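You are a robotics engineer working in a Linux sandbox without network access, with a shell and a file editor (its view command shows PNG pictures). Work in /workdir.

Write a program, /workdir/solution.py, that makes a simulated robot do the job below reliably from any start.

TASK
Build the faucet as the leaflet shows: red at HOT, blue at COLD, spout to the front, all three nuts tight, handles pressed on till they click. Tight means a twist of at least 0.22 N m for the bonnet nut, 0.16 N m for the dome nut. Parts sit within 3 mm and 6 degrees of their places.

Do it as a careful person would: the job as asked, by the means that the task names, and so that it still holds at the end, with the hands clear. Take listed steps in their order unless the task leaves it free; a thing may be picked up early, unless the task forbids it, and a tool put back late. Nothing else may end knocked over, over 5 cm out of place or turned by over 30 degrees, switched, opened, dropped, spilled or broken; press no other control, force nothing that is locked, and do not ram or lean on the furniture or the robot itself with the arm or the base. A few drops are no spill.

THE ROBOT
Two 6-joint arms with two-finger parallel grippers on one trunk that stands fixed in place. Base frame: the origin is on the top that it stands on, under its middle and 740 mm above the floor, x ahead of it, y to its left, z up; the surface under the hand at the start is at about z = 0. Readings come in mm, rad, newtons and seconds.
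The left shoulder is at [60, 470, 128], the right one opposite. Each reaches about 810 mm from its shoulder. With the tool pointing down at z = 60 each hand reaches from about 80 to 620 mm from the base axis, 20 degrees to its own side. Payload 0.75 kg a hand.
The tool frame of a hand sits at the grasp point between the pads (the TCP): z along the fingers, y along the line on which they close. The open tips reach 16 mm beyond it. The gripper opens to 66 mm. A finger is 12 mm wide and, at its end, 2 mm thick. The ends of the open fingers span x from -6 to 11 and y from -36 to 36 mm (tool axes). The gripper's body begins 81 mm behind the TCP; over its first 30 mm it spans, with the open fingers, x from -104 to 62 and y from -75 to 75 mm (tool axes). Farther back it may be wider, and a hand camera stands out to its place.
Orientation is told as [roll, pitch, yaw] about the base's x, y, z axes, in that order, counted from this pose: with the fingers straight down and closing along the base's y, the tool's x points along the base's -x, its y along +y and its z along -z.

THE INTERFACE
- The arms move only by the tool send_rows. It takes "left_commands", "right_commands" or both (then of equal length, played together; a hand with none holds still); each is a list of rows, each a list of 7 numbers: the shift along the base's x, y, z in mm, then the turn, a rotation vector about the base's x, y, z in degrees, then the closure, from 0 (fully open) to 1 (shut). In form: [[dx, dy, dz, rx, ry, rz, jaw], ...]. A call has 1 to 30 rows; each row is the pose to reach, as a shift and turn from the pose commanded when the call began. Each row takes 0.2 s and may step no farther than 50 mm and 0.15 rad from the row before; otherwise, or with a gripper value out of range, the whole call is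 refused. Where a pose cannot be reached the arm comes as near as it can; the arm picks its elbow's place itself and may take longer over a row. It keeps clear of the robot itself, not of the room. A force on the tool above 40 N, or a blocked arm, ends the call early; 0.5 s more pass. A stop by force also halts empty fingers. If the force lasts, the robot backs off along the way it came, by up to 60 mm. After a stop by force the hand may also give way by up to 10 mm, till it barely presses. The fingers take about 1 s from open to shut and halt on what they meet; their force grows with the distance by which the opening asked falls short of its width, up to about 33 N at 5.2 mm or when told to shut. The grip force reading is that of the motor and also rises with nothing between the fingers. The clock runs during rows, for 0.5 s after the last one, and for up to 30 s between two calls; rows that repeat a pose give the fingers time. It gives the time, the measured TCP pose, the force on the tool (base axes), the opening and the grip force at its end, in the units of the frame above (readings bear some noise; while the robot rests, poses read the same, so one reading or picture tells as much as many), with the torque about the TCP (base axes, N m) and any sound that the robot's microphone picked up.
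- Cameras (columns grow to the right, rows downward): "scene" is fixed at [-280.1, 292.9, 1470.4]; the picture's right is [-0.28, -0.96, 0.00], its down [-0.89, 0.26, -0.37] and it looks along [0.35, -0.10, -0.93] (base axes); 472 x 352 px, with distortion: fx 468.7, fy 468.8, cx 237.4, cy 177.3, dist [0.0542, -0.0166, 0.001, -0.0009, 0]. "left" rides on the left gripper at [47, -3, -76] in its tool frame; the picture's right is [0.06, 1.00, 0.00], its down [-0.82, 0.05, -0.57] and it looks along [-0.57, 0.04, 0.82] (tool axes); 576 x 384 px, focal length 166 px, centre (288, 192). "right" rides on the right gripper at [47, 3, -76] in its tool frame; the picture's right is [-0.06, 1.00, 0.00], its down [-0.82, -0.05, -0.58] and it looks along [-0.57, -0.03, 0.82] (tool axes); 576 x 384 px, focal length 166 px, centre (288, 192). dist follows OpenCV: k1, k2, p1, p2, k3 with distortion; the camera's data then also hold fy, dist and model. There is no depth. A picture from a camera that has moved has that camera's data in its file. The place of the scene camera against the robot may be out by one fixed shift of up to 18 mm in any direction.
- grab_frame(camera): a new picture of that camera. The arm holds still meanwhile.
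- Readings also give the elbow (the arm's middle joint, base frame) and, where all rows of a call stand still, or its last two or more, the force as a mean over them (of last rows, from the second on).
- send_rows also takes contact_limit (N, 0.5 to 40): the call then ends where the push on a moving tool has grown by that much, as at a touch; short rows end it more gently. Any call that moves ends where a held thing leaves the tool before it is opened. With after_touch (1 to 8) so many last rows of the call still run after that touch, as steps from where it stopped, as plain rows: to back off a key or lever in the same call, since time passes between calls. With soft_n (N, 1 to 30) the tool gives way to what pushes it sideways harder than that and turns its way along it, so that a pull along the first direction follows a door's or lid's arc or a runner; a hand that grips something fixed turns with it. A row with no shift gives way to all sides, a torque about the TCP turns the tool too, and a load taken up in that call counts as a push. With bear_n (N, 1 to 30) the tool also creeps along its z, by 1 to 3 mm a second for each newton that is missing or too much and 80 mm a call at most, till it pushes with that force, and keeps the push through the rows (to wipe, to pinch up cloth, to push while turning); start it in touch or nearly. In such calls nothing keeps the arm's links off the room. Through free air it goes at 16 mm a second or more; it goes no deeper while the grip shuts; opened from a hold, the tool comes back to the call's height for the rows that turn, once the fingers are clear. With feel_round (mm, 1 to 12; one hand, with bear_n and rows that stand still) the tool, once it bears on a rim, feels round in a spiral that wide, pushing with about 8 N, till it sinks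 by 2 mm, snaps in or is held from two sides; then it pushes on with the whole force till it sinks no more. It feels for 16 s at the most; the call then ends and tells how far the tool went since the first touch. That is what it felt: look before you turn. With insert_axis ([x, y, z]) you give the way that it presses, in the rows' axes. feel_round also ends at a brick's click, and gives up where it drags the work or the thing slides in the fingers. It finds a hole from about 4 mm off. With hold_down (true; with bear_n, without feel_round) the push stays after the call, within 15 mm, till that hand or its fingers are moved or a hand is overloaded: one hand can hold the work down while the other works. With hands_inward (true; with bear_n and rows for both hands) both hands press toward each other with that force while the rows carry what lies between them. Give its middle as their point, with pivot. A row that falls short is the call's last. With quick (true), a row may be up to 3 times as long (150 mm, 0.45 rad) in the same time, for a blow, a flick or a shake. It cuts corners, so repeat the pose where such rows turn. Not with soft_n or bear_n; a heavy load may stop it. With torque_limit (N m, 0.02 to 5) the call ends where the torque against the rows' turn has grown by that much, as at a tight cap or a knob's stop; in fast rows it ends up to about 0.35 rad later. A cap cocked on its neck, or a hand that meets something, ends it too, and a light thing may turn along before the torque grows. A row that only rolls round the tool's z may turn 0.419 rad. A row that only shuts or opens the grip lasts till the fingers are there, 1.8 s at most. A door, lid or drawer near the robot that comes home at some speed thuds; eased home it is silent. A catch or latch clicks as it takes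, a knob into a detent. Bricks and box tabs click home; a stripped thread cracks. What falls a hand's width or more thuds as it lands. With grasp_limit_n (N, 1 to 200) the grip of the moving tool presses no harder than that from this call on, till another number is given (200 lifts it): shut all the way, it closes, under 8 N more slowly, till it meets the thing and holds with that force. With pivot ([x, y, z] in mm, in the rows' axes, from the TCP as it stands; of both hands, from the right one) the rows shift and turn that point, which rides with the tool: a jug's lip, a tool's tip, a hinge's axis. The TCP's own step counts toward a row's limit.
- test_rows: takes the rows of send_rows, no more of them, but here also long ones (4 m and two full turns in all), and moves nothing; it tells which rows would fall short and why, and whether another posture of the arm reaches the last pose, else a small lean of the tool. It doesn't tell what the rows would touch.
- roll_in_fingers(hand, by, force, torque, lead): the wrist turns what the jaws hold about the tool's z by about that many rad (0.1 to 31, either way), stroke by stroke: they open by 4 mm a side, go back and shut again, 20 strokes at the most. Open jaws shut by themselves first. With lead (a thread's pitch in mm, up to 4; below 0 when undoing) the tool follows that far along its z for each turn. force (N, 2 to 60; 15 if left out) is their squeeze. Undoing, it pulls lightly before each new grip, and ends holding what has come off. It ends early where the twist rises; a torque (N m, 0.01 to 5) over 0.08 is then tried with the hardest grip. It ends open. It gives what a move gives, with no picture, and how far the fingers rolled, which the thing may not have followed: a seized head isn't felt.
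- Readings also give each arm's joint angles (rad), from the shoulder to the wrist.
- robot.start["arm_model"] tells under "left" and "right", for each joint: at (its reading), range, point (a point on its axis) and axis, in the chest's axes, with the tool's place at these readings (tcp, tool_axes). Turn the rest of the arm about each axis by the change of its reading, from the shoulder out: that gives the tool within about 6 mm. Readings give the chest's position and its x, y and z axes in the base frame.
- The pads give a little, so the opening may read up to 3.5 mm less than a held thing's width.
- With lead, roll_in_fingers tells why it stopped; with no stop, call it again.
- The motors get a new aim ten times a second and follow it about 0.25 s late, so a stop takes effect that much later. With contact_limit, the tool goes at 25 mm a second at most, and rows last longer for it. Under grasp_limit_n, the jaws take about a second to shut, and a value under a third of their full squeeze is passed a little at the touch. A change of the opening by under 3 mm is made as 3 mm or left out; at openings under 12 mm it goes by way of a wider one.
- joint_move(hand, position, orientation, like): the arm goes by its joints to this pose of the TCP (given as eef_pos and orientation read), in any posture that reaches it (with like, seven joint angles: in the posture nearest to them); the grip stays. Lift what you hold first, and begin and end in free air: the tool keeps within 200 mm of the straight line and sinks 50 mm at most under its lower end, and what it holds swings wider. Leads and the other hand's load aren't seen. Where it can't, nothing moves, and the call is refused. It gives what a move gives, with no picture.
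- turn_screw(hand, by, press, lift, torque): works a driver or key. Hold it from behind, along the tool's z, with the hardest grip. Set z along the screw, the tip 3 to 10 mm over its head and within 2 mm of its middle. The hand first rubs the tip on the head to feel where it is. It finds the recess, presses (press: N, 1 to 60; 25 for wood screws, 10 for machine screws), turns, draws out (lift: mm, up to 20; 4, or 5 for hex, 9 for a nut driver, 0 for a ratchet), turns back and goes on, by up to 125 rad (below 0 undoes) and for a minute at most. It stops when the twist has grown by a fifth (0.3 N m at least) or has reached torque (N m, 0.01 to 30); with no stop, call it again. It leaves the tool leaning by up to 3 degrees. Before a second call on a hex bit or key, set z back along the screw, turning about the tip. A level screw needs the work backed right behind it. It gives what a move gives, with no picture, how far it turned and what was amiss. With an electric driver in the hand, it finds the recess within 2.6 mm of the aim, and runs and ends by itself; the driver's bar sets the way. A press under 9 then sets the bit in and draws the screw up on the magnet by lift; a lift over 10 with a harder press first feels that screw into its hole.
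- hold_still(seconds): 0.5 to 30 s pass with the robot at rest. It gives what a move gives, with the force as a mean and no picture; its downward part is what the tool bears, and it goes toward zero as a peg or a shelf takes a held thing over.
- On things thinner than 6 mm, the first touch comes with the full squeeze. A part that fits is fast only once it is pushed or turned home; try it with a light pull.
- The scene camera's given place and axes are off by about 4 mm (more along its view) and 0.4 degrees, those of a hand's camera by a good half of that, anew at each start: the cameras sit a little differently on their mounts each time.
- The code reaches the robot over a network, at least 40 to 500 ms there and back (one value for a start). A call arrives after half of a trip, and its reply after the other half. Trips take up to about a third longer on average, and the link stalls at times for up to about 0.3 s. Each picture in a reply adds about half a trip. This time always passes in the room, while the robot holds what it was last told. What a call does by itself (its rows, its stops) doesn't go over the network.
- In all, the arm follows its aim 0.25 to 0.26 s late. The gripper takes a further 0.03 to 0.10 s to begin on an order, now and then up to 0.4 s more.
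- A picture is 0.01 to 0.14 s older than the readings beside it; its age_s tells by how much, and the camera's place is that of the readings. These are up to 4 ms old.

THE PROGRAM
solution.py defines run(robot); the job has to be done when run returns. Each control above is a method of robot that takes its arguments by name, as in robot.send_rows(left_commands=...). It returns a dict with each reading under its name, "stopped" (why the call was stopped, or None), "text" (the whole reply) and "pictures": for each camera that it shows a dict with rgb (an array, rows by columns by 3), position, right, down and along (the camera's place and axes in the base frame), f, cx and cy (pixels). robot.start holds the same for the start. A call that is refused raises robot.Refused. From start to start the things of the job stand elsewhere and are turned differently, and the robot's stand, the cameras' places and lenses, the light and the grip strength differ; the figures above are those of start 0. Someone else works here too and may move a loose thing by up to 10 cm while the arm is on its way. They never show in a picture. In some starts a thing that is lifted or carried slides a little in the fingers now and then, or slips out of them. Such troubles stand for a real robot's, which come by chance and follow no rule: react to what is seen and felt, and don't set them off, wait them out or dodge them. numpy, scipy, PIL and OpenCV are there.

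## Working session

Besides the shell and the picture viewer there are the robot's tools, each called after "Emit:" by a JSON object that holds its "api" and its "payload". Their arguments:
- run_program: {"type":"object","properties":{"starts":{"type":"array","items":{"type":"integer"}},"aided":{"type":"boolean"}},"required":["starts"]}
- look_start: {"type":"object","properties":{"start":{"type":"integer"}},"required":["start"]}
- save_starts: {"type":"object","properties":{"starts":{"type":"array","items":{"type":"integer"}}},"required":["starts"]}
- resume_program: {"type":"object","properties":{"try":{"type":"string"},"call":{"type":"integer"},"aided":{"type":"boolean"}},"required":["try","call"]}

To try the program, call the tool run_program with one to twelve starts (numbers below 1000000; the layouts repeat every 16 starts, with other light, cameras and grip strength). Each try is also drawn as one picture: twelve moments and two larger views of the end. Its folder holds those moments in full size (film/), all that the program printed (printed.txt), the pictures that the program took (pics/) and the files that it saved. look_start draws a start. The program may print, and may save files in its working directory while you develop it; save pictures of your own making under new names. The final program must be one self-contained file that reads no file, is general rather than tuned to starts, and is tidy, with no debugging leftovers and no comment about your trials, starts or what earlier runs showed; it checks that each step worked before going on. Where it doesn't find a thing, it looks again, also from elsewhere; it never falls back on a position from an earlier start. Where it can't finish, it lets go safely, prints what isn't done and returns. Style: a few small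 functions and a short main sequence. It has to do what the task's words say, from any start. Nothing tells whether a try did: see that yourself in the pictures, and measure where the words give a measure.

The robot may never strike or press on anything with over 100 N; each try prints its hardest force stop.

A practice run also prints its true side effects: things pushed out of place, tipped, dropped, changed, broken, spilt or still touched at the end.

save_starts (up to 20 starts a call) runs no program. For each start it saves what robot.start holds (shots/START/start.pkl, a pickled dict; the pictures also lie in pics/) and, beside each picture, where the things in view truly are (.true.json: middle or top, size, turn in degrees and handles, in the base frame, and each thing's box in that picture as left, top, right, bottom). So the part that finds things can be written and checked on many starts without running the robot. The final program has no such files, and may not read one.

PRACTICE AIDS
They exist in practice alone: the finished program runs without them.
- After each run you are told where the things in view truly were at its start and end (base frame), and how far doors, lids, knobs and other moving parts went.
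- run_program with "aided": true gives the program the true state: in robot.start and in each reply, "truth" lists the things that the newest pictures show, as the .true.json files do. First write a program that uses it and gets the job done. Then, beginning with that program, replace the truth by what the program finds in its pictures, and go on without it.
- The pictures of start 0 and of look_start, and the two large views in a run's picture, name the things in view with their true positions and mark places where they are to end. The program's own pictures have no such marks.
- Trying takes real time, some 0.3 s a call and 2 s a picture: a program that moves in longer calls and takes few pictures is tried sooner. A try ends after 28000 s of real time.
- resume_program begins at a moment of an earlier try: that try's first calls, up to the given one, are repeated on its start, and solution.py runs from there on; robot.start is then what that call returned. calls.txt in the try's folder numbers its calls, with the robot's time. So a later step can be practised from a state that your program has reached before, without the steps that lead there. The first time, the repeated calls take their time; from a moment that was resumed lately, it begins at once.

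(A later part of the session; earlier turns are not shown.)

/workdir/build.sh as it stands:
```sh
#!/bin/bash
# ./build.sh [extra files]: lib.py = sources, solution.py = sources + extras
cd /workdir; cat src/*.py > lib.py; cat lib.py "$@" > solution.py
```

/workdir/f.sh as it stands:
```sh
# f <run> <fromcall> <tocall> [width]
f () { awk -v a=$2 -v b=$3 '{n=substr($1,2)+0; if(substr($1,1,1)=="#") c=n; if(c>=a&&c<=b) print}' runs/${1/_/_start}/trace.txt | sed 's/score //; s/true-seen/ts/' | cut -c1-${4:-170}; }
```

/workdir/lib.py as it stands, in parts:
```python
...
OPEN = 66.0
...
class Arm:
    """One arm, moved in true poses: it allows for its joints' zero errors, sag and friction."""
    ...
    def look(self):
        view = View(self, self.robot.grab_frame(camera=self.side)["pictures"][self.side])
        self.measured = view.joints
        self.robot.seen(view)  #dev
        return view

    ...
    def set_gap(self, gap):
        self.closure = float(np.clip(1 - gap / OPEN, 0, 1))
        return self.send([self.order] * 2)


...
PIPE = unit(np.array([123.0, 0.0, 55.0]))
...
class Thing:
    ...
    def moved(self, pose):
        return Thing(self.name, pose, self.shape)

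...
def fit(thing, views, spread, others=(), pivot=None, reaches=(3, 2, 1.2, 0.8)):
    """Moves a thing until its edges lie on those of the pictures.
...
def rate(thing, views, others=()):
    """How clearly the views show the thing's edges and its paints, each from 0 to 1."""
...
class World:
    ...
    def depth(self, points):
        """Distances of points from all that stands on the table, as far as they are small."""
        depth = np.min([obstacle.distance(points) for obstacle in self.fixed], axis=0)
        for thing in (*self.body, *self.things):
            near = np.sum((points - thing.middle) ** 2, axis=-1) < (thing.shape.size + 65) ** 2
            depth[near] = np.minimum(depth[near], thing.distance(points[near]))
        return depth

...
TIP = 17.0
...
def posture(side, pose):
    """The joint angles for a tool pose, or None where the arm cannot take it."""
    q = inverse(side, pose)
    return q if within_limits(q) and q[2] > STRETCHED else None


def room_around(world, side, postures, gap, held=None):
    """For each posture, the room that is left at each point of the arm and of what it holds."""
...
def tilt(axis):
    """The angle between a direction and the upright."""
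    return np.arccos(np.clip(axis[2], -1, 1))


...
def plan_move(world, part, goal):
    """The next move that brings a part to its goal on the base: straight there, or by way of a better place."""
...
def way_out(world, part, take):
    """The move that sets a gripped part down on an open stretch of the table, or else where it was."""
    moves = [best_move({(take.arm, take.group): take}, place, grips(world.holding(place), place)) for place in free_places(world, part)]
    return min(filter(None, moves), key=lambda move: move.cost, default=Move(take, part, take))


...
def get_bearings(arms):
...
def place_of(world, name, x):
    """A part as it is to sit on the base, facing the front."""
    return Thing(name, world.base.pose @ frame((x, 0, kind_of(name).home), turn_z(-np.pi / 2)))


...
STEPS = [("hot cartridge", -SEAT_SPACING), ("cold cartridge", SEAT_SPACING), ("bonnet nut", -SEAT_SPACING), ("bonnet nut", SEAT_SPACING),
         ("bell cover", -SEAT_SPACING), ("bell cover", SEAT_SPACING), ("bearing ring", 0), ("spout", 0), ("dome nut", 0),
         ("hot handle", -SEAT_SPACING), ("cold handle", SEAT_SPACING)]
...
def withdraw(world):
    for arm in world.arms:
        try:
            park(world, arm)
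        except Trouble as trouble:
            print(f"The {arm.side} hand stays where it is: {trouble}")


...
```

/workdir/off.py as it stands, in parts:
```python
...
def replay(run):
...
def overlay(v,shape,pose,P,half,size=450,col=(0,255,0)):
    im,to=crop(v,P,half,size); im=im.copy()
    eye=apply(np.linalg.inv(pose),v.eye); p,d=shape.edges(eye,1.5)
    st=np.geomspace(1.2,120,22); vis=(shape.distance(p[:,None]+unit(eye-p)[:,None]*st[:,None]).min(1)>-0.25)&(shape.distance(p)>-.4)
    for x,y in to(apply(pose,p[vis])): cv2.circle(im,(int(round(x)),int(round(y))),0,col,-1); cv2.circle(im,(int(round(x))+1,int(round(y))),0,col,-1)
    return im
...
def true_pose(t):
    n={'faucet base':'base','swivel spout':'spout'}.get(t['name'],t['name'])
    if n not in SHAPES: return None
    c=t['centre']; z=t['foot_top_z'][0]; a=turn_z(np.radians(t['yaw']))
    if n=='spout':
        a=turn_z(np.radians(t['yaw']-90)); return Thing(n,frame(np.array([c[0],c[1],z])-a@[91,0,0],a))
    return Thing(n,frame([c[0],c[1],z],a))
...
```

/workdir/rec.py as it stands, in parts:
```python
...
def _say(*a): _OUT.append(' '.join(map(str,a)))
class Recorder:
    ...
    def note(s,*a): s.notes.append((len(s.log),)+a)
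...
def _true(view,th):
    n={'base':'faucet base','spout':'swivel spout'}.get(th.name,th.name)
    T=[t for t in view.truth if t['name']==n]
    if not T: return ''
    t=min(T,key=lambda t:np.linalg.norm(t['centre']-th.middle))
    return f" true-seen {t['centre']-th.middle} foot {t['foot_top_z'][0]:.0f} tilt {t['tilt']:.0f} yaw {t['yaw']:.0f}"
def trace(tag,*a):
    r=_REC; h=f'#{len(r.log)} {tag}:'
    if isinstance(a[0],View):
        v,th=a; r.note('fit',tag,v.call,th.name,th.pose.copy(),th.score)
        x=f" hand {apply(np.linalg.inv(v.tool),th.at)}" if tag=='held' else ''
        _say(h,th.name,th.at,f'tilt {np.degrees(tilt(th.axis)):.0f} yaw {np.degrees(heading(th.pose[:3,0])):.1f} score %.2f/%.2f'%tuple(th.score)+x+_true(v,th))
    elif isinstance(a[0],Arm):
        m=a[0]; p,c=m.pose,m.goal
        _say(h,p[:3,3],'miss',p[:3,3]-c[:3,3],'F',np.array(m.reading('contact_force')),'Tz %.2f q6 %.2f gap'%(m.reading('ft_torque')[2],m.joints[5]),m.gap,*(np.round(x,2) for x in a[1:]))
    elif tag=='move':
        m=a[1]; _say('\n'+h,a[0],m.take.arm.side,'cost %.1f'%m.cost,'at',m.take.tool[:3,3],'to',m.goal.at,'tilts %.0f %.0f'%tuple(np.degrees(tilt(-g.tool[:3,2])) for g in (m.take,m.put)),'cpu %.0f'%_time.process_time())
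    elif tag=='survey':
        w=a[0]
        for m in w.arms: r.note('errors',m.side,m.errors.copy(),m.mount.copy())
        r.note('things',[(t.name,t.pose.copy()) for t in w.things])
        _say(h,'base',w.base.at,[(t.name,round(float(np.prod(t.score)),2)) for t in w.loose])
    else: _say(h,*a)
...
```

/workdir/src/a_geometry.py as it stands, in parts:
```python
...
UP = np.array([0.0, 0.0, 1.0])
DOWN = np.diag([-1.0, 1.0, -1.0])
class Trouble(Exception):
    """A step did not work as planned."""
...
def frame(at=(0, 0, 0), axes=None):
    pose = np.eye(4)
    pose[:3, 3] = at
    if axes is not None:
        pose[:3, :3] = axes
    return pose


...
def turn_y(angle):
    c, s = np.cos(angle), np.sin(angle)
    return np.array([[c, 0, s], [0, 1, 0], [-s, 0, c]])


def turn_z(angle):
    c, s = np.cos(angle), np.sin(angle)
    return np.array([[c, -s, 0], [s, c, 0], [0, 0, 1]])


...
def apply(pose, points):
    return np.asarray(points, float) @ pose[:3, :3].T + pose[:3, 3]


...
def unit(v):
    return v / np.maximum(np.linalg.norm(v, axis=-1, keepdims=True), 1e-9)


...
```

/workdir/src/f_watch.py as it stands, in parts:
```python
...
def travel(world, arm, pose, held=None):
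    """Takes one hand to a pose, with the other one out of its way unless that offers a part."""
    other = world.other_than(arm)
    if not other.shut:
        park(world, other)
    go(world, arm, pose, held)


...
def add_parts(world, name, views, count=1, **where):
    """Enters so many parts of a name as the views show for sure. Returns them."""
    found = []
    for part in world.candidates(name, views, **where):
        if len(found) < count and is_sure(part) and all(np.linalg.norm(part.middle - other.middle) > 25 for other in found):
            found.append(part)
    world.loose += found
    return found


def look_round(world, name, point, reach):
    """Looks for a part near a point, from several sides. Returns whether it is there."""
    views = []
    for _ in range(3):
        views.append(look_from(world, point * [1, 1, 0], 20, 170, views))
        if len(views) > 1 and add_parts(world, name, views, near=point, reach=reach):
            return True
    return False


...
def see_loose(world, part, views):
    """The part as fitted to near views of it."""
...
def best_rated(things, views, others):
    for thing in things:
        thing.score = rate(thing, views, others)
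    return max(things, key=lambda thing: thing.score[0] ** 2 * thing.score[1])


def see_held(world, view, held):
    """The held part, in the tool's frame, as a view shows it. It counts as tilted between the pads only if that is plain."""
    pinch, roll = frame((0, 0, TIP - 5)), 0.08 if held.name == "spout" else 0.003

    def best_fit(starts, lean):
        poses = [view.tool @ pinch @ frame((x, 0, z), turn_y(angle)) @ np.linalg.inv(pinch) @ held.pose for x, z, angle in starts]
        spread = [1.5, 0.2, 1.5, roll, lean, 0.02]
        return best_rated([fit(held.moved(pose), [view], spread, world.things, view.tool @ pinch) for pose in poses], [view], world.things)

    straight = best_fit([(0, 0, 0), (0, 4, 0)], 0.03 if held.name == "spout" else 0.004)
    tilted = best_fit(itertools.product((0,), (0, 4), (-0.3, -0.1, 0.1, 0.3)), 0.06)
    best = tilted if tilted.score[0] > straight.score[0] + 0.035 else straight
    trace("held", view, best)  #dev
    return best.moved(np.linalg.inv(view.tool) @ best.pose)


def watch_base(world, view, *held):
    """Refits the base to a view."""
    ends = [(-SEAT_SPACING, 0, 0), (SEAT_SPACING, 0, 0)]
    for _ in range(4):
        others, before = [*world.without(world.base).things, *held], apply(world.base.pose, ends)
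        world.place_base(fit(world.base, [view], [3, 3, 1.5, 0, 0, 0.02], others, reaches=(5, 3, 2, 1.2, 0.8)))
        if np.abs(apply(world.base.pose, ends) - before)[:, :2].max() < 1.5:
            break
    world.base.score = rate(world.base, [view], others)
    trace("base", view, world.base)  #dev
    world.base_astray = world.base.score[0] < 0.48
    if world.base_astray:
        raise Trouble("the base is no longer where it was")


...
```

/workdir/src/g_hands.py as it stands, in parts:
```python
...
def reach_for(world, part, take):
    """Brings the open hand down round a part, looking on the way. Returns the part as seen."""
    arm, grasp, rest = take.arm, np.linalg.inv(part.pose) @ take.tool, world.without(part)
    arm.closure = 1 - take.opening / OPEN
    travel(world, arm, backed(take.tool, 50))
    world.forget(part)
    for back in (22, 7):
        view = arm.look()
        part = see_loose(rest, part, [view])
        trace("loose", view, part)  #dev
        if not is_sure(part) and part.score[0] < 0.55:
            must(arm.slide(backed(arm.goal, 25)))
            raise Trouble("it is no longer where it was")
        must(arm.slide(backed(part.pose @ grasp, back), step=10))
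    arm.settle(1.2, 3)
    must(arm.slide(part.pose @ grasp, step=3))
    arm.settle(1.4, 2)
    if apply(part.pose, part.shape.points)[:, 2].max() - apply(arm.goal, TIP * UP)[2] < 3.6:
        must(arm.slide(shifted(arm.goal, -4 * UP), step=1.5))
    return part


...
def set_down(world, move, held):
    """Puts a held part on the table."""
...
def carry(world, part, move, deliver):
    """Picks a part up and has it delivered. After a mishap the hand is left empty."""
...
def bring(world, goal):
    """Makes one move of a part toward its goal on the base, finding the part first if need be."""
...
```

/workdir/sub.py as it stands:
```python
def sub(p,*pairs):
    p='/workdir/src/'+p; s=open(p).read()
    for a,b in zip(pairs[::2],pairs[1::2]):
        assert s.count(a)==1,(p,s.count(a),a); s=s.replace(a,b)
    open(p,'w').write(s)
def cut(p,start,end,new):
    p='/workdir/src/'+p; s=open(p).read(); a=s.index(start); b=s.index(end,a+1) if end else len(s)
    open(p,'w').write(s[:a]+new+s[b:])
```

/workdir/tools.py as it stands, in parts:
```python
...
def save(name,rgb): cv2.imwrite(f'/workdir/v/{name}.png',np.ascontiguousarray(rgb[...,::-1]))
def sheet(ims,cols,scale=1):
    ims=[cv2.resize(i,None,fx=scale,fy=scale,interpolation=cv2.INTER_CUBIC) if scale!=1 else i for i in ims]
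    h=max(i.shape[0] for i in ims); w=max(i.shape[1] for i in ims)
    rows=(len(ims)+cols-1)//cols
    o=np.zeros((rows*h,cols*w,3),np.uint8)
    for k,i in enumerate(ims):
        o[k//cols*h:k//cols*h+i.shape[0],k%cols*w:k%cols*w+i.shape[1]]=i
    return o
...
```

View /workdir/v/s.png

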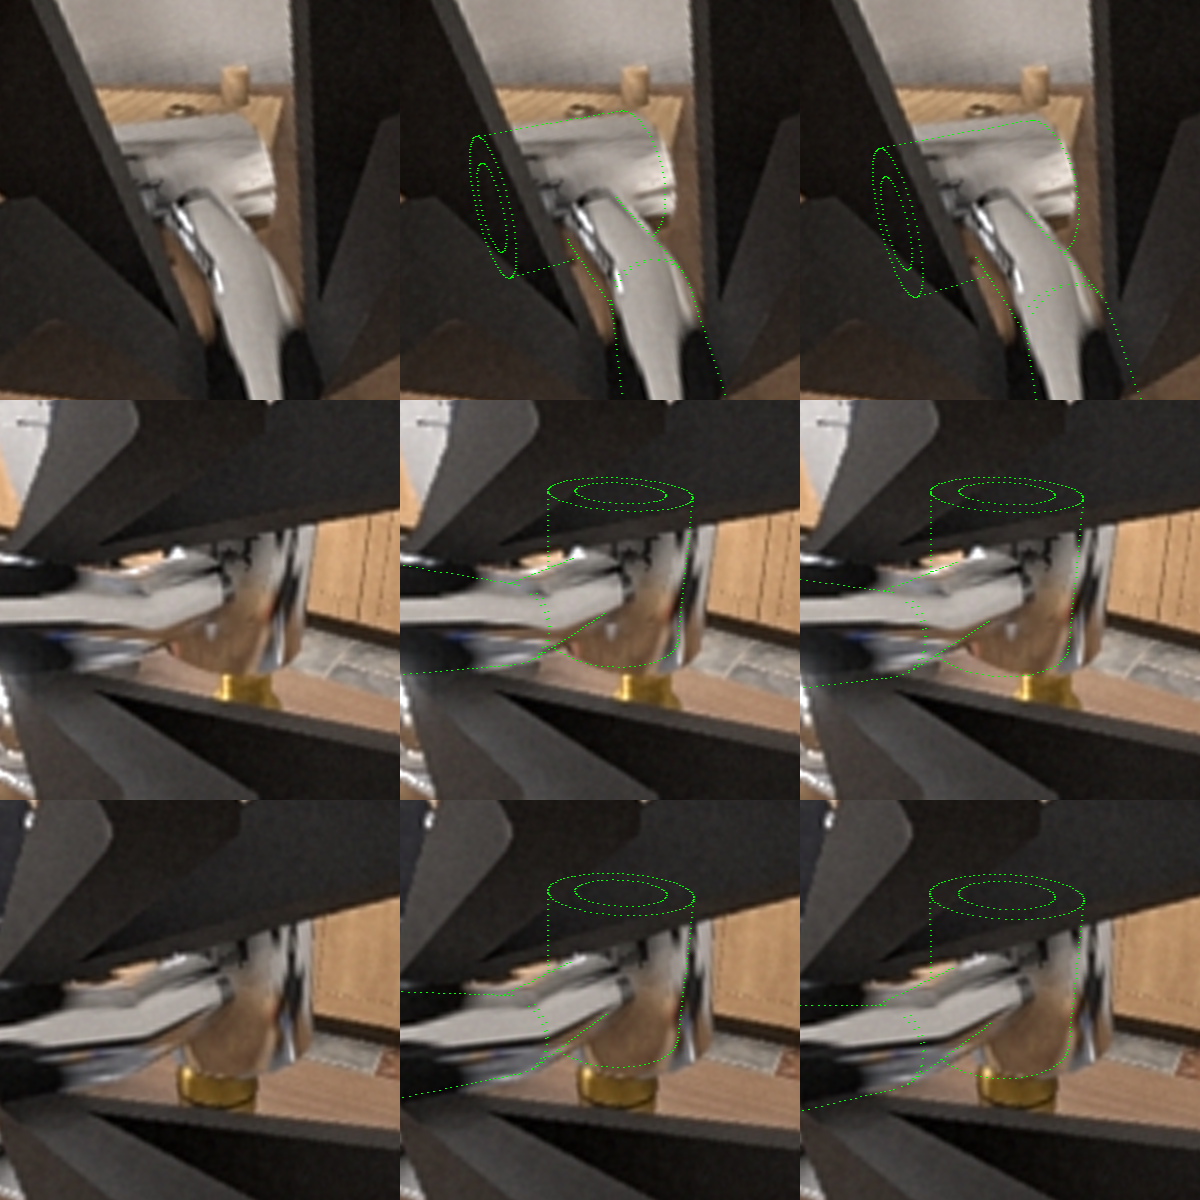

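```bash
cd /workdir && cat > /tmp/sp4.py <<'E'
from off import *
import time
D,arms,views=replay('021_start48'); V={v.call:v for v in views}; ims=[]
F={n[3]:n for n in D['notes'] if n[1]=='fit' and n[2]=='held'}
B={n[3]:n for n in D['notes'] if n[1]=='fit' and n[2]=='base'}
H=np.linalg.inv(V[444].tool)@F[444][5]
pinch=frame((0,0,12))
for c in (444,447,459):
    v=V[c]; oth=[Thing('base',B[447][5])]; R=[]; t0=time.time()
    for s in(-8,0,8):
      for z in (0,4):
        for a in np.arange(-.3,.31,.06):
            p=v.tool@pinch@frame((0,0,z),turn_y(a))@np.linalg.inv(pinch)@H@frame(s*unit(np.array([72,0,13.])))
            f=fit(Thing('spout',p),[v],[3,.2,1.5,.08,.06,.02],oth,v.tool@pinch); sc=rate(f,[v],oth)
            T=[t for t in v.truth if t['name']=='swivel spout'][0]
            R.append((sc[0],s,z,round(a,2),apply(np.linalg.inv(v.tool),f.at),T['centre']-f.middle,f))
    R.sort(key=lambda r:-r[0]); print(c,time.time()-t0)
    for r in R[:8]: print('%.2f'%r[0],*r[1:6])
    f=R[0][-1]; ims.append(overlay(v,f.shape,f.pose,apply(f.pose,(10,0,15)),55,400))
save('s',sheet(ims,3,1))
E
./py /tmp/sp4.py
```

```text
444 2.2454729080200195
0.74 8 0 0.0 [-69.2  -4.4  43.6] [-4.  -3.3  7.2]
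0.73 8 0 -0.06 [-69.1  -4.4  43.4] [-4.2 -3.1  7.9]
0.70 0 4 0.0 [-77.1  -1.6  49.3] [ -3.1 -12.6   6.3]
0.70 8 4 0.0 [-68.4  -4.7  49.9] [-4.1 -4.9  7.9]
0.70 8 4 -0.06 [-70.6  -4.1  44.4] [-4.9 -5.3 10.4]
0.70 0 4 -0.06 [-77.   -1.6  49. ] [ -3.1 -12.4   6.3]
0.68 0 0 0.06 [-74.9  -1.8  47. ] [-3.1 -9.7  6.1]
0.68 0 0 0.0 [-74.9  -1.8  46.7] [-3.  -9.6  6. ]
447 2.832568645477295
0.68 8 4 -0.06 [-70.3  -3.5  44.9] [ 2.  12.2  7. ]
0.68 8 0 -0.06 [-68.7  -3.9  43.8] [0.7 8.2 5.1]
0.68 8 4 0.0 [-66.6  -1.1  45.5] [-1.  13.5  5.8]
0.67 8 4 -0.12 [-70.6  -3.3  44.2] [ 2.1 12.4  7.1]
0.67 0 0 0.06 [-72.8  -2.2  52.6] [8.6 2.4 5.7]
0.67 0 0 0.12 [-71.1  -2.   55. ] [8.2 2.7 5.5]
0.66 -8 0 0.18 [-77.1   2.1  60.9] [16.6  1.9  7.4]
0.66 -8 0 0.12 [-77.    2.1  60.7] [16.4  1.9  7.3]
459 3.239781618118286
0.64 8 4 -0.06 [-68.8  -3.2  44.7] [ 1.5 10.4  6.4]
0.64 8 4 -0.18 [-71.1  -1.9  40. ] [ 2.4 10.   6.4]
0.64 8 0 -0.12 [-69.3  -1.9  38.8] [0.4 8.8 5.2]
0.64 8 4 0.12 [-62.5  -1.6  49.5] [-2.3 11.4  4.7]
0.64 8 4 0.06 [-62.5  -1.6  49.4] [-2.4 11.5  4.7]
0.63 8 0 -0.06 [-68.   -3.4  40.6] [-0.3  8.4  5. ]
0.63 8 4 -0.12 [-69.5  -3.2  42.3] [ 1.5 10.5  6.5]
0.63 8 0 -0.18 [-69.2  -2.1  38.3] [0.2 9.  5.2]
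```

View /workdir/v/s.png

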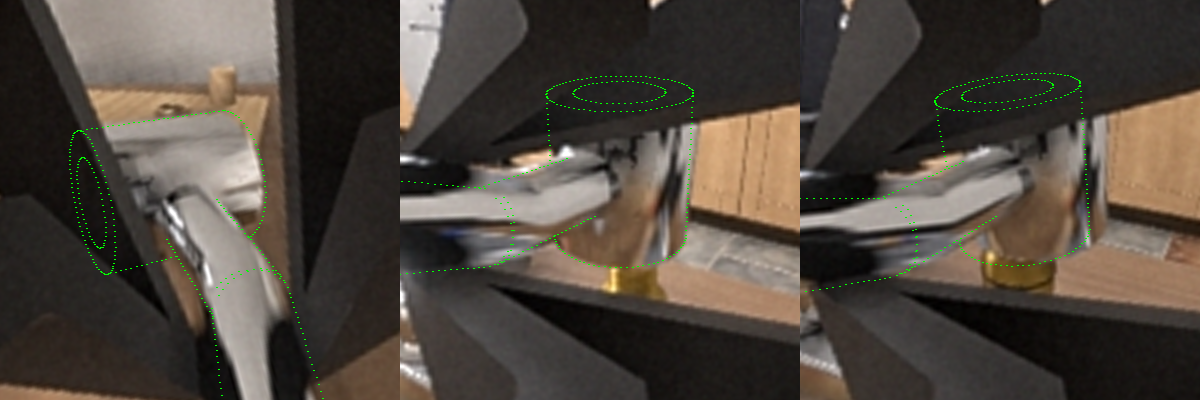

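```bash
cd /workdir && cat > /tmp/e3.py <<'E'
from sub import *
cut('f_watch.py','def see_held','def watch_base','''def see_held(world, view, held):
    """The held part, in the tool's frame, as a view shows it. It counts as shifted between the pads only if that is plain."""
    pinch, spout = frame((0, 0, TIP - 5)), held.name == "spout"

    def best_fit(starts, lean):
        poses = [view.tool @ pinch @ frame(z * UP, turn_y(angle)) @ np.linalg.inv(pinch) @ held.pose @ frame(slide * PIPE)
                 for slide, z, angle in starts]
        spread = [1.5, 0.2, 1.5, 0.08 if spout else 0.003, lean, 0.02]
        return best_rated([fit(held.moved(pose), [view], spread, world.things, view.tool @ pinch) for pose in poses], [view], world.things)

    straight = best_fit([(0, 0, 0), (0, 4, 0)], 0.03 if spout else 0.004)
    slid = best_fit([*itertools.product((0,), (0, 4), (-0.3, -0.1, 0.1, 0.3)), *[(-6, 0, 0), (6, 0, 0)] * spout], 0.06)
    best = slid if slid.score[0] > straight.score[0] + 0.035 else straight
    trace("held", view, best)  #dev
    return best.moved(np.linalg.inv(view.tool) @ best.pose)


''')
sub('g_hands.py','''    for back in (22, 7):
        view = arm.look()
        part = see_loose(rest, part, [view])
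        trace("loose", view, part)  #dev
''','''    views = []
    for back in (22, 7):
        views.append(arm.look())
        part = see_loose(rest, part, views if part.name == "spout" else views[-1:])
        trace("loose", views[-1], part)  #dev
''')
sub('f_watch.py','''    world.loose += found
''','''    world.loose += found
    trace("found", name, found, views[-1])  #dev
''')
s=open('/workdir/rec.py').read()
s=s.replace("""    elif tag=='survey':""","""    elif tag=='found':
        if len(r.log)>42:
            _say(h,a[0],*[f'{t.at} tilt {np.degrees(tilt(t.axis)):.0f} %.2f/%.2f'%tuple(t.score)+_true(a[2],t) for t in a[1]] or ['none',[(t['centre'],t['tilt']) for t in a[2].truth if t['name'].endswith(a[0])]])
            for t in a[1]: r.note('fit',tag,a[2].call,t.name,t.pose.copy(),t.score)
    elif tag=='survey':""")
open('/workdir/rec.py','w').write(s)
E
./py /tmp/e3.py
cat > toss.py <<'E'


_rng=None
def toss(world,move,held):
    arm=move.take.arm; near=_rng.random()<NEAR
    for k in range(300):
        at=np.r_[world.base.at[:2]+_rng.uniform(-110,110,2),_rng.uniform(100,170)] if near else np.r_[_rng.uniform(170,480),_rng.uniform(-150,380),_rng.uniform(70,130)]
        if not near and world.depth(np.array([at*[1,1,0]+5*UP]))[0]<45: continue
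        pose=frame(at,turn_z(_rng.uniform(-3,3))@turn_y(_rng.uniform(*ANG)*_rng.choice([-1,1]))@DOWN)
        q=posture(arm.side,pose)
        if q is not None and room_around(world,arm.side,[q],66,held).min()>10: break
    travel(world,arm,pose,held); arm.set_gap(OPEN); arm.set_gap(0)
    _say('TOSS',held.name,at,'tilt %.0f'%np.degrees(tilt(pose[:3,:3]@held.axis)))
    raise Trouble('tossed')
NEAR=0.25; ANG=(0.6,1.9)
def _run(robot):
    global _rng, put_on
    _rng=np.random.default_rng(int(abs(robot.start['left_eef_pos'][0]*10)))
    world=get_bearings([Arm(robot,'left'),Arm(robot,'right')]); done=[]
    def put_on(world,move,held):
        done.append(1); set_down(world,way_out(world,held.moved(np.eye(4)),move.take),held)
    for name,x in [STEPS[k] for k in ORDER]:
        goal=place_of(world,name,x); done.clear()
        try:
            part=max((p for p in world.loose if p.name==name),key=lambda p:p.at[1]); move=plan_move(world,part,goal)
            carry(world,part,move,toss)
        except Trouble as t: _say('first',name,t)
        try:
            for k in range(6):
                try: bring(world,goal)
                except Trouble as t: trace('mishap',name,t)
                if done: break
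        except Lost as t: _say('LOST',t)
        print(name,'ok' if done else 'FAILED'); _say('RESULT',name,bool(done))
    withdraw(world)
ORDER=[9,4,8,2]
E
./build.sh rec.py toss.py; ./py -c "import solution"
```

```text
(no output)
```

Emit:
{"api": "run_program", "payload": {"starts": [3,5,8,12], "aided": true}}

```text
start 3: the program ran to its end; ended at 964 s after 379 calls; force stops 0; side effects: none; picture: runs/022_start3/film.png
truly, at the start (base frame, mm): faucet base middle [367.0, 163.0, 63.0], turned -92.0 degrees; hot cartridge middle [129.0, 269.0, 24.0], turned -40.0 degrees; bell cover middle [112.0, 180.0, 14.0], turned -173.0 degrees; cold cartridge middle [491.0, 315.0, 24.0], turned 25.0 degrees; bell cover middle [233.0, 123.0, 14.0], turned -102.0 degrees; bearing ring middle [220.0, 398.0, 22.0], turned -87.0 degrees; swivel spout middle [315.0, 478.0, 57.0], turned -87.0 degrees; bonnet nut middle [166.0, -25.0, 8.0], turned -116.0 degrees; hot handle middle [423.0, -172.0, 13.0], turned 147.0 degrees; bonnet nut middle [250.0, -73.0, 8.0], turned -26.0 degrees; cold handle middle [340.0, -73.0, 13.0], turned -40.0 degrees; dome nut middle [482.0, -73.0, 11.0], turned -102.0 degrees; small-parts cup middle [389.0, -380.0, 50.0], turned -92.0 degrees; mesh lid middle [409.0, -473.0, 13.0], turned -87.0 degrees; slotted lid middle [409.0, -563.0, 13.0], turned -88.0 degrees; cutlery cup middle [249.0, -380.0, 50.0], turned -88.0 degrees
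truly, at the end (base frame, mm): faucet base middle [367.0, 163.0, 63.0], turned -92.0 degrees; hot cartridge middle [89.0, 263.0, 24.0], turned -43.0 degrees; bell cover middle [122.0, 263.0, 23.0], turned 0.0 degrees; cold cartridge middle [491.0, 315.0, 24.0], turned 25.0 degrees; bell cover middle [228.0, 120.0, 14.0], turned -96.0 degrees; bearing ring middle [220.0, 398.0, 22.0], turned -87.0 degrees; swivel spout middle [315.0, 478.0, 57.0], turned -87.0 degrees; bonnet nut middle [181.0, -18.0, 8.0], turned 73.0 degrees; hot handle middle [467.0, 94.0, 17.0], turned -89.0 degrees; bonnet nut middle [250.0, -73.0, 8.0], turned -26.0 degrees; cold handle middle [340.0, -73.0, 13.0], turned -40.0 degrees; dome nut middle [181.0, 202.0, 11.0], turned -74.0 degrees; small-parts cup middle [389.0, -380.0, 50.0], turned -92.0 degrees; cutlery cup middle [249.0, -380.0, 50.0], turned -88.0 degrees; faucet parts board middle [308.0, 438.0, 25.0], turned -87.0 degrees; mesh lid middle [409.0, -473.0, 13.0], turned -87.0 degrees
hot handle FAILED
bell cover FAILED
dome nut ok
bonnet nut ok

start 5: the program ran to its end; ended at 607 s after 277 calls; force stops 0; side effects: none; picture: runs/022_start5/film.png
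truly, at the start (base frame, mm): faucet base middle [356.0, 152.0, 63.0], turned -91.0 degrees; hot cartridge middle [184.0, 266.0, 24.0], turned 94.0 degrees; bell cover middle [173.0, 156.0, 14.0], turned 169.0 degrees; cold cartridge middle [244.0, 155.0, 24.0], turned 130.0 degrees; bell cover middle [244.0, 30.0, 14.0], turned 87.0 degrees; bearing ring middle [261.0, 405.0, 22.0], turned -80.0 degrees; swivel spout middle [346.0, 495.0, 57.0], turned -80.0 degrees; bonnet nut middle [159.0, -28.0, 8.0], turned 38.0 degrees; hot handle middle [444.0, -181.0, 13.0], turned -80.0 degrees; bonnet nut middle [257.0, -77.0, 8.0], turned -70.0 degrees; cold handle middle [338.0, -92.0, 13.0], turned -37.0 degrees; dome nut middle [539.0, -80.0, 11.0], turned -83.0 degrees; small-parts cup middle [389.0, -380.0, 50.0], turned -92.0 degrees; mesh lid middle [409.0, -473.0, 13.0], turned -87.0 degrees; slotted lid middle [409.0, -563.0, 13.0], turned -88.0 degrees; cutlery cup middle [249.0, -380.0, 50.0], turned -88.0 degrees
truly, at the end (base frame, mm): faucet base middle [356.0, 152.0, 63.0], turned -91.0 degrees; hot cartridge middle [184.0, 266.0, 24.0], turned 94.0 degrees; bell cover middle [162.0, -162.0, 14.0], turned 14.0 degrees; cold cartridge middle [41.0, 266.0, 10.0], turned -74.0 degrees; bell cover middle [161.0, 159.0, 14.0], turned 42.0 degrees; bearing ring middle [261.0, 405.0, 22.0], turned -80.0 degrees; swivel spout middle [346.0, 495.0, 57.0], turned -80.0 degrees; bonnet nut middle [157.0, -41.0, 8.0], turned -14.0 degrees; hot handle middle [158.0, 59.0, 13.0], turned 90.0 degrees; bonnet nut middle [257.0, -77.0, 8.0], turned -70.0 degrees; cold handle middle [338.0, -92.0, 13.0], turned -37.0 degrees; dome nut middle [140.0, 319.0, 11.0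], turned 12.0 degrees; small-parts cup middle [389.0, -380.0, 50.0], turned -92.0 degrees; cutlery cup middle [249.0, -380.0, 50.0], turned -88.0 degrees; faucet parts board middle [344.0, 454.0, 25.0], turned -80.0 degrees; mesh lid middle [409.0, -473.0, 13.0], turned -87.0 degrees
hot handle ok
bell cover ok
dome nut ok
bonnet nut ok

start 8: the program ran to its end; ended at 1046 s after 392 calls; force stops 0; side effects: none; picture: runs/022_start8/film.png
truly, at the start (base frame, mm): faucet base middle [373.0, 169.0, 63.0], turned -91.0 degrees; hot cartridge middle [472.0, 110.0, 24.0], turned -72.0 degrees; bell cover middle [219.0, 49.0, 14.0], turned 135.0 degrees; cold cartridge middle [476.0, 222.0, 24.0], turned 76.0 degrees; bell cover middle [635.0, -152.0, 14.0], turned -39.0 degrees; bearing ring middle [239.0, 439.0, 22.0], turned -96.0 degrees; swivel spout middle [345.0, 504.0, 57.0], turned -96.0 degrees; bonnet nut middle [295.0, -39.0, 8.0], turned -116.0 degrees; hot handle middle [330.0, -170.0, 13.0], turned -96.0 degrees; bonnet nut middle [171.0, -144.0, 8.0], turned -84.0 degrees; cold handle middle [381.0, -69.0, 13.0], turned -39.0 degrees; dome nut middle [471.0, -94.0, 11.0], turned -81.0 degrees; small-parts cup middle [389.0, -380.0, 50.0], turned -92.0 degrees; mesh lid middle [409.0, -473.0, 13.0], turned -87.0 degrees; slotted lid middle [409.0, -563.0, 13.0], turned -88.0 degrees; cutlery cup middle [249.0, -380.0, 50.0], turned -88.0 degrees
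truly, at the end (base frame, mm): faucet base middle [373.0, 169.0, 63.0], turned -91.0 degrees; hot cartridge middle [495.0, 217.0, 9.0], turned -18.0 degrees; bell cover middle [179.0, 180.0, 14.0], turned -16.0 degrees; cold cartridge middle [473.0, 225.0, 24.0], turned 74.0 degrees; bell cover middle [635.0, -152.0, 14.0], turned -39.0 degrees; bearing ring middle [239.0, 439.0, 22.0], turned -96.0 degrees; swivel spout middle [345.0, 504.0, 57.0], turned -96.0 degrees; bonnet nut middle [138.0, 99.0, 8.0], turned 174.0 degrees; hot handle middle [282.0, 121.0, 13.0], turned -164.0 degrees; bonnet nut middle [171.0, -144.0, 8.0], turned -84.0 degrees; cold handle middle [381.0, -69.0, 13.0], turned -39.0 degrees; dome nut middle [465.0, 112.0, 11.0], turned -2.0 degrees; small-parts cup middle [389.0, -380.0, 50.0], turned -92.0 degrees; cutlery cup middle [249.0, -380.0, 50.0], turned -88.0 degrees; faucet parts board middle [332.0, 465.0, 25.0], turned -96.0 degrees; mesh lid middle [409.0, -473.0, 13.0], turned -87.0 degrees
hot handle FAILED
bell cover ok
dome nut FAILED
bonnet nut ok

start 12: the program ran to its end; ended at 469 s after 220 calls; force stops 0; side effects: none; picture: runs/022_start12/film.png
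truly, at the start (base frame, mm): faucet base middle [355.0, 169.0, 63.0], turned -91.0 degrees; hot cartridge middle [263.0, 300.0, 24.0], turned 140.0 degrees; bell cover middle [479.0, 3.0, 14.0], turned -60.0 degrees; cold cartridge middle [205.0, 190.0, 24.0], turned 106.0 degrees; bell cover middle [184.0, 61.0, 14.0], turned -105.0 degrees; bearing ring middle [234.0, 408.0, 22.0], turned -97.0 degrees; swivel spout middle [341.0, 470.0, 57.0], turned -97.0 degrees; bonnet nut middle [174.0, -103.0, 8.0], turned 0.0 degrees; hot handle middle [375.0, -192.0, 13.0], turned -74.0 degrees; bonnet nut middle [295.0, -152.0, 8.0], turned -116.0 degrees; cold handle middle [318.0, -56.0, 13.0], turned 138.0 degrees; dome nut middle [525.0, -111.0, 11.0], turned -91.0 degrees; small-parts cup middle [389.0, -380.0, 50.0], turned -92.0 degrees; mesh lid middle [409.0, -473.0, 13.0], turned -87.0 degrees; slotted lid middle [409.0, -563.0, 13.0], turned -88.0 degrees; cutlery cup middle [249.0, -380.0, 50.0], turned -88.0 degrees
truly, at the end (base frame, mm): faucet base middle [355.0, 169.0, 63.0], turned -91.0 degrees; hot cartridge middle [263.0, 300.0, 24.0], turned 140.0 degrees; bell cover middle [479.0, 3.0, 14.0], turned -60.0 degrees; cold cartridge middle [205.0, 190.0, 24.0], turned 106.0 degrees; bell cover middle [157.0, 118.0, 14.0], turned -87.0 degrees; bearing ring middle [234.0, 408.0, 22.0], turned -97.0 degrees; swivel spout middle [341.0, 470.0, 57.0], turned -97.0 degrees; bonnet nut middle [135.0, 17.0, 8.0], turned 152.0 degrees; hot handle middle [140.0, 238.0, 13.0], turned 0.0 degrees; bonnet nut middle [295.0, -152.0, 8.0], turned -116.0 degrees; cold handle middle [318.0, -56.0, 13.0], turned 138.0 degrees; dome nut middle [219.0, -1.0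, 11.0], turned -49.0 degrees; small-parts cup middle [389.0, -380.0, 50.0], turned -92.0 degrees; cutlery cup middle [249.0, -380.0, 50.0], turned -88.0 degrees; faucet parts board middle [327.0, 432.0, 25.0], turned -97.0 degrees; mesh lid middle [409.0, -473.0, 13.0], turned -87.0 degrees
hot handle ok
bell cover ok
dome nut ok
bonnet nut ok
```

```bash
cd /workdir; for s in 3 5 8 12; do echo "=== $s"; grep -v "loose:\|held:\|shut:\|set down:\|^$\|base score\|survey" runs/022_start$s/trace.txt | sed 's/score //; s/true-seen/ts/' | cut -c1-190; done
```

```text
=== 3
TOSS hot handle [467.7   9.  102. ] tilt 48
first hot handle tossed
#65 found: hot handle none [([475.0, 98.0, 17.0], 58)]
#67 found: hot handle none [([475.0, 98.0, 17.0], 58)]
#89 found: hot handle [482.5 102.6   8.7] tilt 54 0.70/0.80 ts [1.  1.6 0.7] foot -26 tilt 58 yaw -81
#89 move: hot handle left cost 12.8 at [470.5  94.1  23.7] to [368.9 263.5  92. ] tilts 9 45 cpu 65
#103 mishap: hot handle the fingers do not hold it
#107 found: hot handle [481.6 103.8   6.9] tilt 55 0.68/0.87 ts [0.7 1.7 2.6] foot -26 tilt 58 yaw -80
#107 move: hot handle left cost 15.9 at [467.4  92.7  21.6] to [368.9 263.5  92. ] tilts 5 60 cpu 72
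#119 mishap: hot handle the fingers do not hold it
#123 found: hot handle [478.9 104.7   9.1] tilt 52 0.76/0.80 ts [ 1.1  1.6 -0.1] foot -26 tilt 58 yaw -79
#123 move: hot handle left cost 12.7 at [467.9  95.9  24.6] to [368.9 263.5  92. ] tilts 7 45 cpu 81
#134 mishap: hot handle the fingers do not hold it
#138 found: hot handle [478.1 105.7   7.2] tilt 53 0.68/0.89 ts [1.  0.9 2.1] foot -26 tilt 58 yaw -80
#138 move: hot handle left cost 13.1 at [466.9  96.4  22.6] to [368.9 263.5  92. ] tilts 9 45 cpu 89
#150 mishap: hot handle the fingers do not hold it
#154 found: hot handle [475.9 100.1   7.3] tilt 54 0.71/0.88 ts [1.  1.5 2. ] foot -26 tilt 58 yaw -86
#154 move: hot handle left cost 13.1 at [463.6  92.2  22.7] to [368.9 263.5  92. ] tilts 9 45 cpu 97
#164 mishap: hot handle the fingers do not hold it
#168 found: hot handle [477.4 100.2   7.5] tilt 56 0.71/0.88 ts [0.7 0.6 2.3] foot -26 tilt 58 yaw -86
#168 move: hot handle left cost 15.9 at [461.9  90.2  21.7] to [368.9 263.5  92. ] tilts 4 60 cpu 106
#180 mishap: hot handle the fingers do not hold it
RESULT hot handle False
TOSS bell cover [279.2 132.7 146.7] tilt 89
first bell cover tossed
#201 found: bell cover none [([122.0, 263.0, 23.0], 101), ([228.0, 120.0, 14.0], 0)]
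#203 found: bell cover none [([122.0, 263.0, 23.0], 101), ([228.0, 120.0, 14.0], 0)]
#225 found: bell cover none [([122.0, 263.0, 23.0], 101), ([228.0, 120.0, 14.0], 0)]
#242 found: bell cover none [([122.0, 263.0, 23.0], 101), ([228.0, 120.0, 14.0], 0)]
#247 found: bell cover none [([122.0, 263.0, 23.0], 101), ([228.0, 120.0, 14.0], 0)]
#249 found: bell cover none [([122.0, 263.0, 23.0], 101), ([228.0, 120.0, 14.0], 0)]
#253 found: bell cover none [([122.0, 263.0, 23.0], 101), ([228.0, 120.0, 14.0], 0)]
#256 found: bell cover none [([122.0, 263.0, 23.0], 101), ([228.0, 120.0, 14.0], 0)]
#262 found: bell cover none [([122.0, 263.0, 23.0], 101), ([228.0, 120.0, 14.0], 0)]
#264 found: bell cover none [([122.0, 263.0, 23.0], 101), ([228.0, 120.0, 14.0], 0)]
#270 found: bell cover none [([122.0, 263.0, 23.0], 101), ([228.0, 120.0, 14.0], 0)]
#273 found: bell cover none [([122.0, 263.0, 23.0], 101), ([228.0, 120.0, 14.0], 0)]
LOST the bell cover is nowhere to be seen
RESULT bell cover False
TOSS dome nut [ 293.9 -147.6  104.8] tilt 44
first dome nut tossed
#297 found: dome nut [ 170.9 -200.2   -0. ] tilt 0 0.71/0.89 ts [-0.9  3.2  0.1] foot 0 tilt 0 yaw -119
#297 move: dome nut right cost 6.8 at [ 170.9 -200.2   20.5] to [240.  20.  -0.] tilts 0 0 cpu 155
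#319 move: dome nut left cost 5.1 at [239.7  18.9  20.5] to [366.  162.  113.5] tilts 0 0 cpu 156
RESULT dome nut True
TOSS bonnet nut [260.8  41.4  84.6] tilt 42
first bonnet nut tossed
#360 found: bonnet nut [275.7  33.1   0. ] tilt 0 0.87/0.94 ts [ 0.4  0.9 -0. ] foot 0 tilt 0 yaw 102
#360 move: bonnet nut left cost 4.9 at [275.7  33.1  21. ] to [368.9 263.5  66. ] tilts 0 0 cpu 164
RESULT bonnet nut True
peak MB 315 cpu 169
=== 5
TOSS hot handle [ 191.6 -138.6  105.9] tilt 90
first hot handle tossed
#64 found: hot handle [ 305.8 -201.8    0. ] tilt 0 0.77/0.85 ts [-2.8 -0.2 -0. ] foot 0 tilt 0 yaw -164
#64 move: hot handle right cost 8.8 at [ 307.1 -199.5   22.4] to [160.  60.  -0.] tilts 15 15 cpu 53
#85 move: hot handle left cost 5.7 at [161.2  59.9  23. ] to [357.1 255.3  92. ] tilts 0 0 cpu 55
RESULT hot handle True
TOSS bell cover [ 199.1 -102.6  103.1] tilt 36
first bell cover tossed
#127 found: bell cover [ 164.9 -162.4    0.1] tilt 0 0.83/0.99 ts [-2.9  0.4 -0.1] foot 0 tilt 0 yaw 14
#127 move: bell cover left cost 4.3 at [245.2  30.4  25. ] to [357.1 255.3  60. ] tilts 0 0 cpu 61
RESULT bell cover True
#164  !! heard: thud
TOSS dome nut [265.3 128.6 156. ] tilt 55
first dome nut tossed
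#174 found: dome nut [275.2 158.4  -0. ] tilt 0 0.82/0.69 ts [-1.1 -1.4  0.1] foot 0 tilt 0 yaw -111
#174 move: dome nut left cost 7.2 at [272.1 158.4  20.7] to [356.5 153.7 113.5] tilts 15 15 cpu 78
RESULT dome nut True
#205  !! heard: thud
TOSS bonnet nut [466.2 323.1 126.7] tilt 47
first bonnet nut tossed
#213 found: bonnet nut [491.  252.9  16. ] tilt 180 0.82/0.84 ts [-0.  -1.9 -0. ] foot 0 tilt 180 yaw 12
#213 move: bonnet nut left cost 13.4 at [484.3 256.8  22.2] to [260.   0. 260.] tilts 30 60 cpu 89
#254 move: bonnet nut left cost 4.9 at [159.4 -41.1  21. ] to [357.1 255.3  66. ] tilts 0 0 cpu 111
RESULT bonnet nut True
peak MB 271 cpu 117
=== 8
#53  !! heard: thud
TOSS hot handle [227.5 -44.5 127.2] tilt 39
first hot handle tossed
#61 found: hot handle none [([290.0, 137.0, 17.0], 58)]
#63 found: hot handle none [([290.0, 137.0, 17.0], 58)]
#86 found: hot handle [289.2 126.4   8.7] tilt 54 0.68/0.68 ts [-1.1  0.2  0.8] foot -26 tilt 58 yaw -162
#86 mishap: hot handle no hand can bring it to its place
#90 found: hot handle [289.8 127.    9.1] tilt 53 0.65/0.76 ts [-1.3 -0.3  0.2] foot -26 tilt 58 yaw -162
#90 mishap: hot handle no hand can bring it to its place
#94 found: hot handle [289.9 126.9   9. ] tilt 53 0.63/0.77 ts [-1.5 -0.2  0.2] foot -26 tilt 58 yaw -162
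#94 mishap: hot handle no hand can bring it to its place
#98 found: hot handle [289.9 127.1   9. ] tilt 53 0.64/0.77 ts [-1.4 -0.4  0.3] foot -26 tilt 58 yaw -162
#98 mishap: hot handle no hand can bring it to its place
#102 found: hot handle [290.2 126.7   9.3] tilt 54 0.65/0.77 ts [-1.6 -0.1 -0. ] foot -26 tilt 58 yaw -162
#102 mishap: hot handle no hand can bring it to its place
#106 found: hot handle [290.1 127.    8.6] tilt 53 0.67/0.77 ts [-1.5 -0.4  0.7] foot -26 tilt 58 yaw -162
#106 mishap: hot handle no hand can bring it to its place
RESULT hot handle False
TOSS bell cover [341.3 168.  151.8] tilt 45
first bell cover tossed
#126 found: bell cover none [([74.0, 53.0, 14.0], 180), ([635.0, -152.0, 14.0], 0)]
#128 found: bell cover none [([74.0, 53.0, 14.0], 180), ([635.0, -152.0, 14.0], 0)]
#149 found: bell cover [75.3 52.5 28. ] tilt 180 0.74/0.98 ts [-1.3  0.5 -0. ] foot 0 tilt 180 yaw 139
#149 move: bell cover left cost 14.1 at [77.8 56.8 33.8] to [420.   0. 260.] tilts 15 75 cpu 116
#190 move: bell cover left cost 4.3 at [199.9 -39.4  25. ] to [376.  270.3  60. ] tilts 0 0 cpu 137
RESULT bell cover True
TOSS dome nut [197.9 -48.5 109. ] tilt 63
first dome nut tossed
#236 found: dome nut [219.7 -80.9  21.8] tilt 180 0.82/0.99 ts [-1.7  0.9  0.1] foot 0 tilt 180 yaw -151
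#236 move: dome nut left cost 13.3 at [221.7 -77.6  27.8] to [420.   0. 260.] tilts 15 75 cpu 153
#267  !! right hand out of reach, approached as far as the arm can: row 5 (row 5: joint 6 at its end (1 is at the shoulder); short by 8.0 mm and 0.017 rad)
#269  !! heard: thud
#270 mishap: dome nut right hand out of reach, approached as far as the arm can
#272 mishap: dome nut the arm is out of step with its orders
#278 found: dome nut none [([465.0, 112.0, 11.0], 180)]
#281 found: dome nut none [([465.0, 112.0, 11.0], 180)]
#303 found: dome nut none [([465.0, 112.0, 11.0], 180)]
#320 found: dome nut none [([465.0, 112.0, 11.0], 180)]
#324 found: dome nut none [([465.0, 112.0, 11.0], 180)]
#326 found: dome nut none [([465.0, 112.0, 11.0], 180)]
#330 found: dome nut none [([465.0, 112.0, 11.0], 180)]
#333 found: dome nut none [([465.0, 112.0, 11.0], 180)]
#339 found: dome nut none [([465.0, 112.0, 11.0], 180)]
#342 found: dome nut none [([465.0, 112.0, 11.0], 180)]
#347 found: dome nut none [([465.0, 112.0, 11.0], 180)]
#350 found: dome nut none [([465.0, 112.0, 11.0], 180)]
LOST the dome nut is nowhere to be seen
RESULT dome nut False
TOSS bonnet nut [228.8 319.8 104.4] tilt 60
first bonnet nut tossed
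#371 found: bonnet nut [218.2 294.2  -0. ] tilt 0 0.86/0.94 ts [-1.1 -0.2  0. ] foot 0 tilt 0 yaw -77
#371 move: bonnet nut left cost 4.9 at [218.2 294.2  21. ] to [376.  270.3  66. ] tilts 0 0 cpu 193
RESULT bonnet nut True
peak MB 320 cpu 200
=== 12
TOSS hot handle [464.6 107.1 109.1] tilt 48
first hot handle tossed
#62 found: hot handle [476.3 199.5   0. ] tilt 0 0.82/0.88 ts [-2.3 -1.5 -0. ] foot 0 tilt 0 yaw -80
#62 move: hot handle left cost 5.7 at [475.1 197.9  23. ] to [357.9 270.5  92. ] tilts 0 0 cpu 54
RESULT hot handle True
TOSS bell cover [236.6 236.2 102.1] tilt 36
first bell cover tossed
#100 found: bell cover [257.  169.4   0. ] tilt 0 0.83/0.91 ts [-1.  -1.4 -0. ] foot 0 tilt 0 yaw 33
#100 move: bell cover left cost 4.3 at [257.  169.4  25. ] to [357.9 270.5  60. ] tilts 0 0 cpu 61
RESULT bell cover True
TOSS dome nut [ 381.4 -134.6  116.1] tilt 77
first dome nut tossed
#140 found: dome nut [ 351.4 -126.6    0. ] tilt 0 0.79/0.91 ts [-1.3 -0.4  0.1] foot 0 tilt 0 yaw -170
#140 move: dome nut right cost 6.8 at [ 351.4 -126.6   20.5] to [220.   0.  -0.] tilts 0 0 cpu 81
#159 move: dome nut left cost 5.1 at [220.9  -0.9  20.5] to [356.  168.9 113.5] tilts 0 0 cpu 83
RESULT dome nut True
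TOSS bonnet nut [219.  250.5 108. ] tilt 52
first bonnet nut tossed
#201 found: bonnet nut [200.  230.4  -0. ] tilt 0 0.90/0.83 ts [-1.  -0.4  0. ] foot 0 tilt 0 yaw 123
#201 move: bonnet nut left cost 5.0 at [200.  230.4  21. ] to [357.9 270.5  66. ] tilts 0 0 cpu 93
RESULT bonnet nut True
peak MB 276 cpu 99
```

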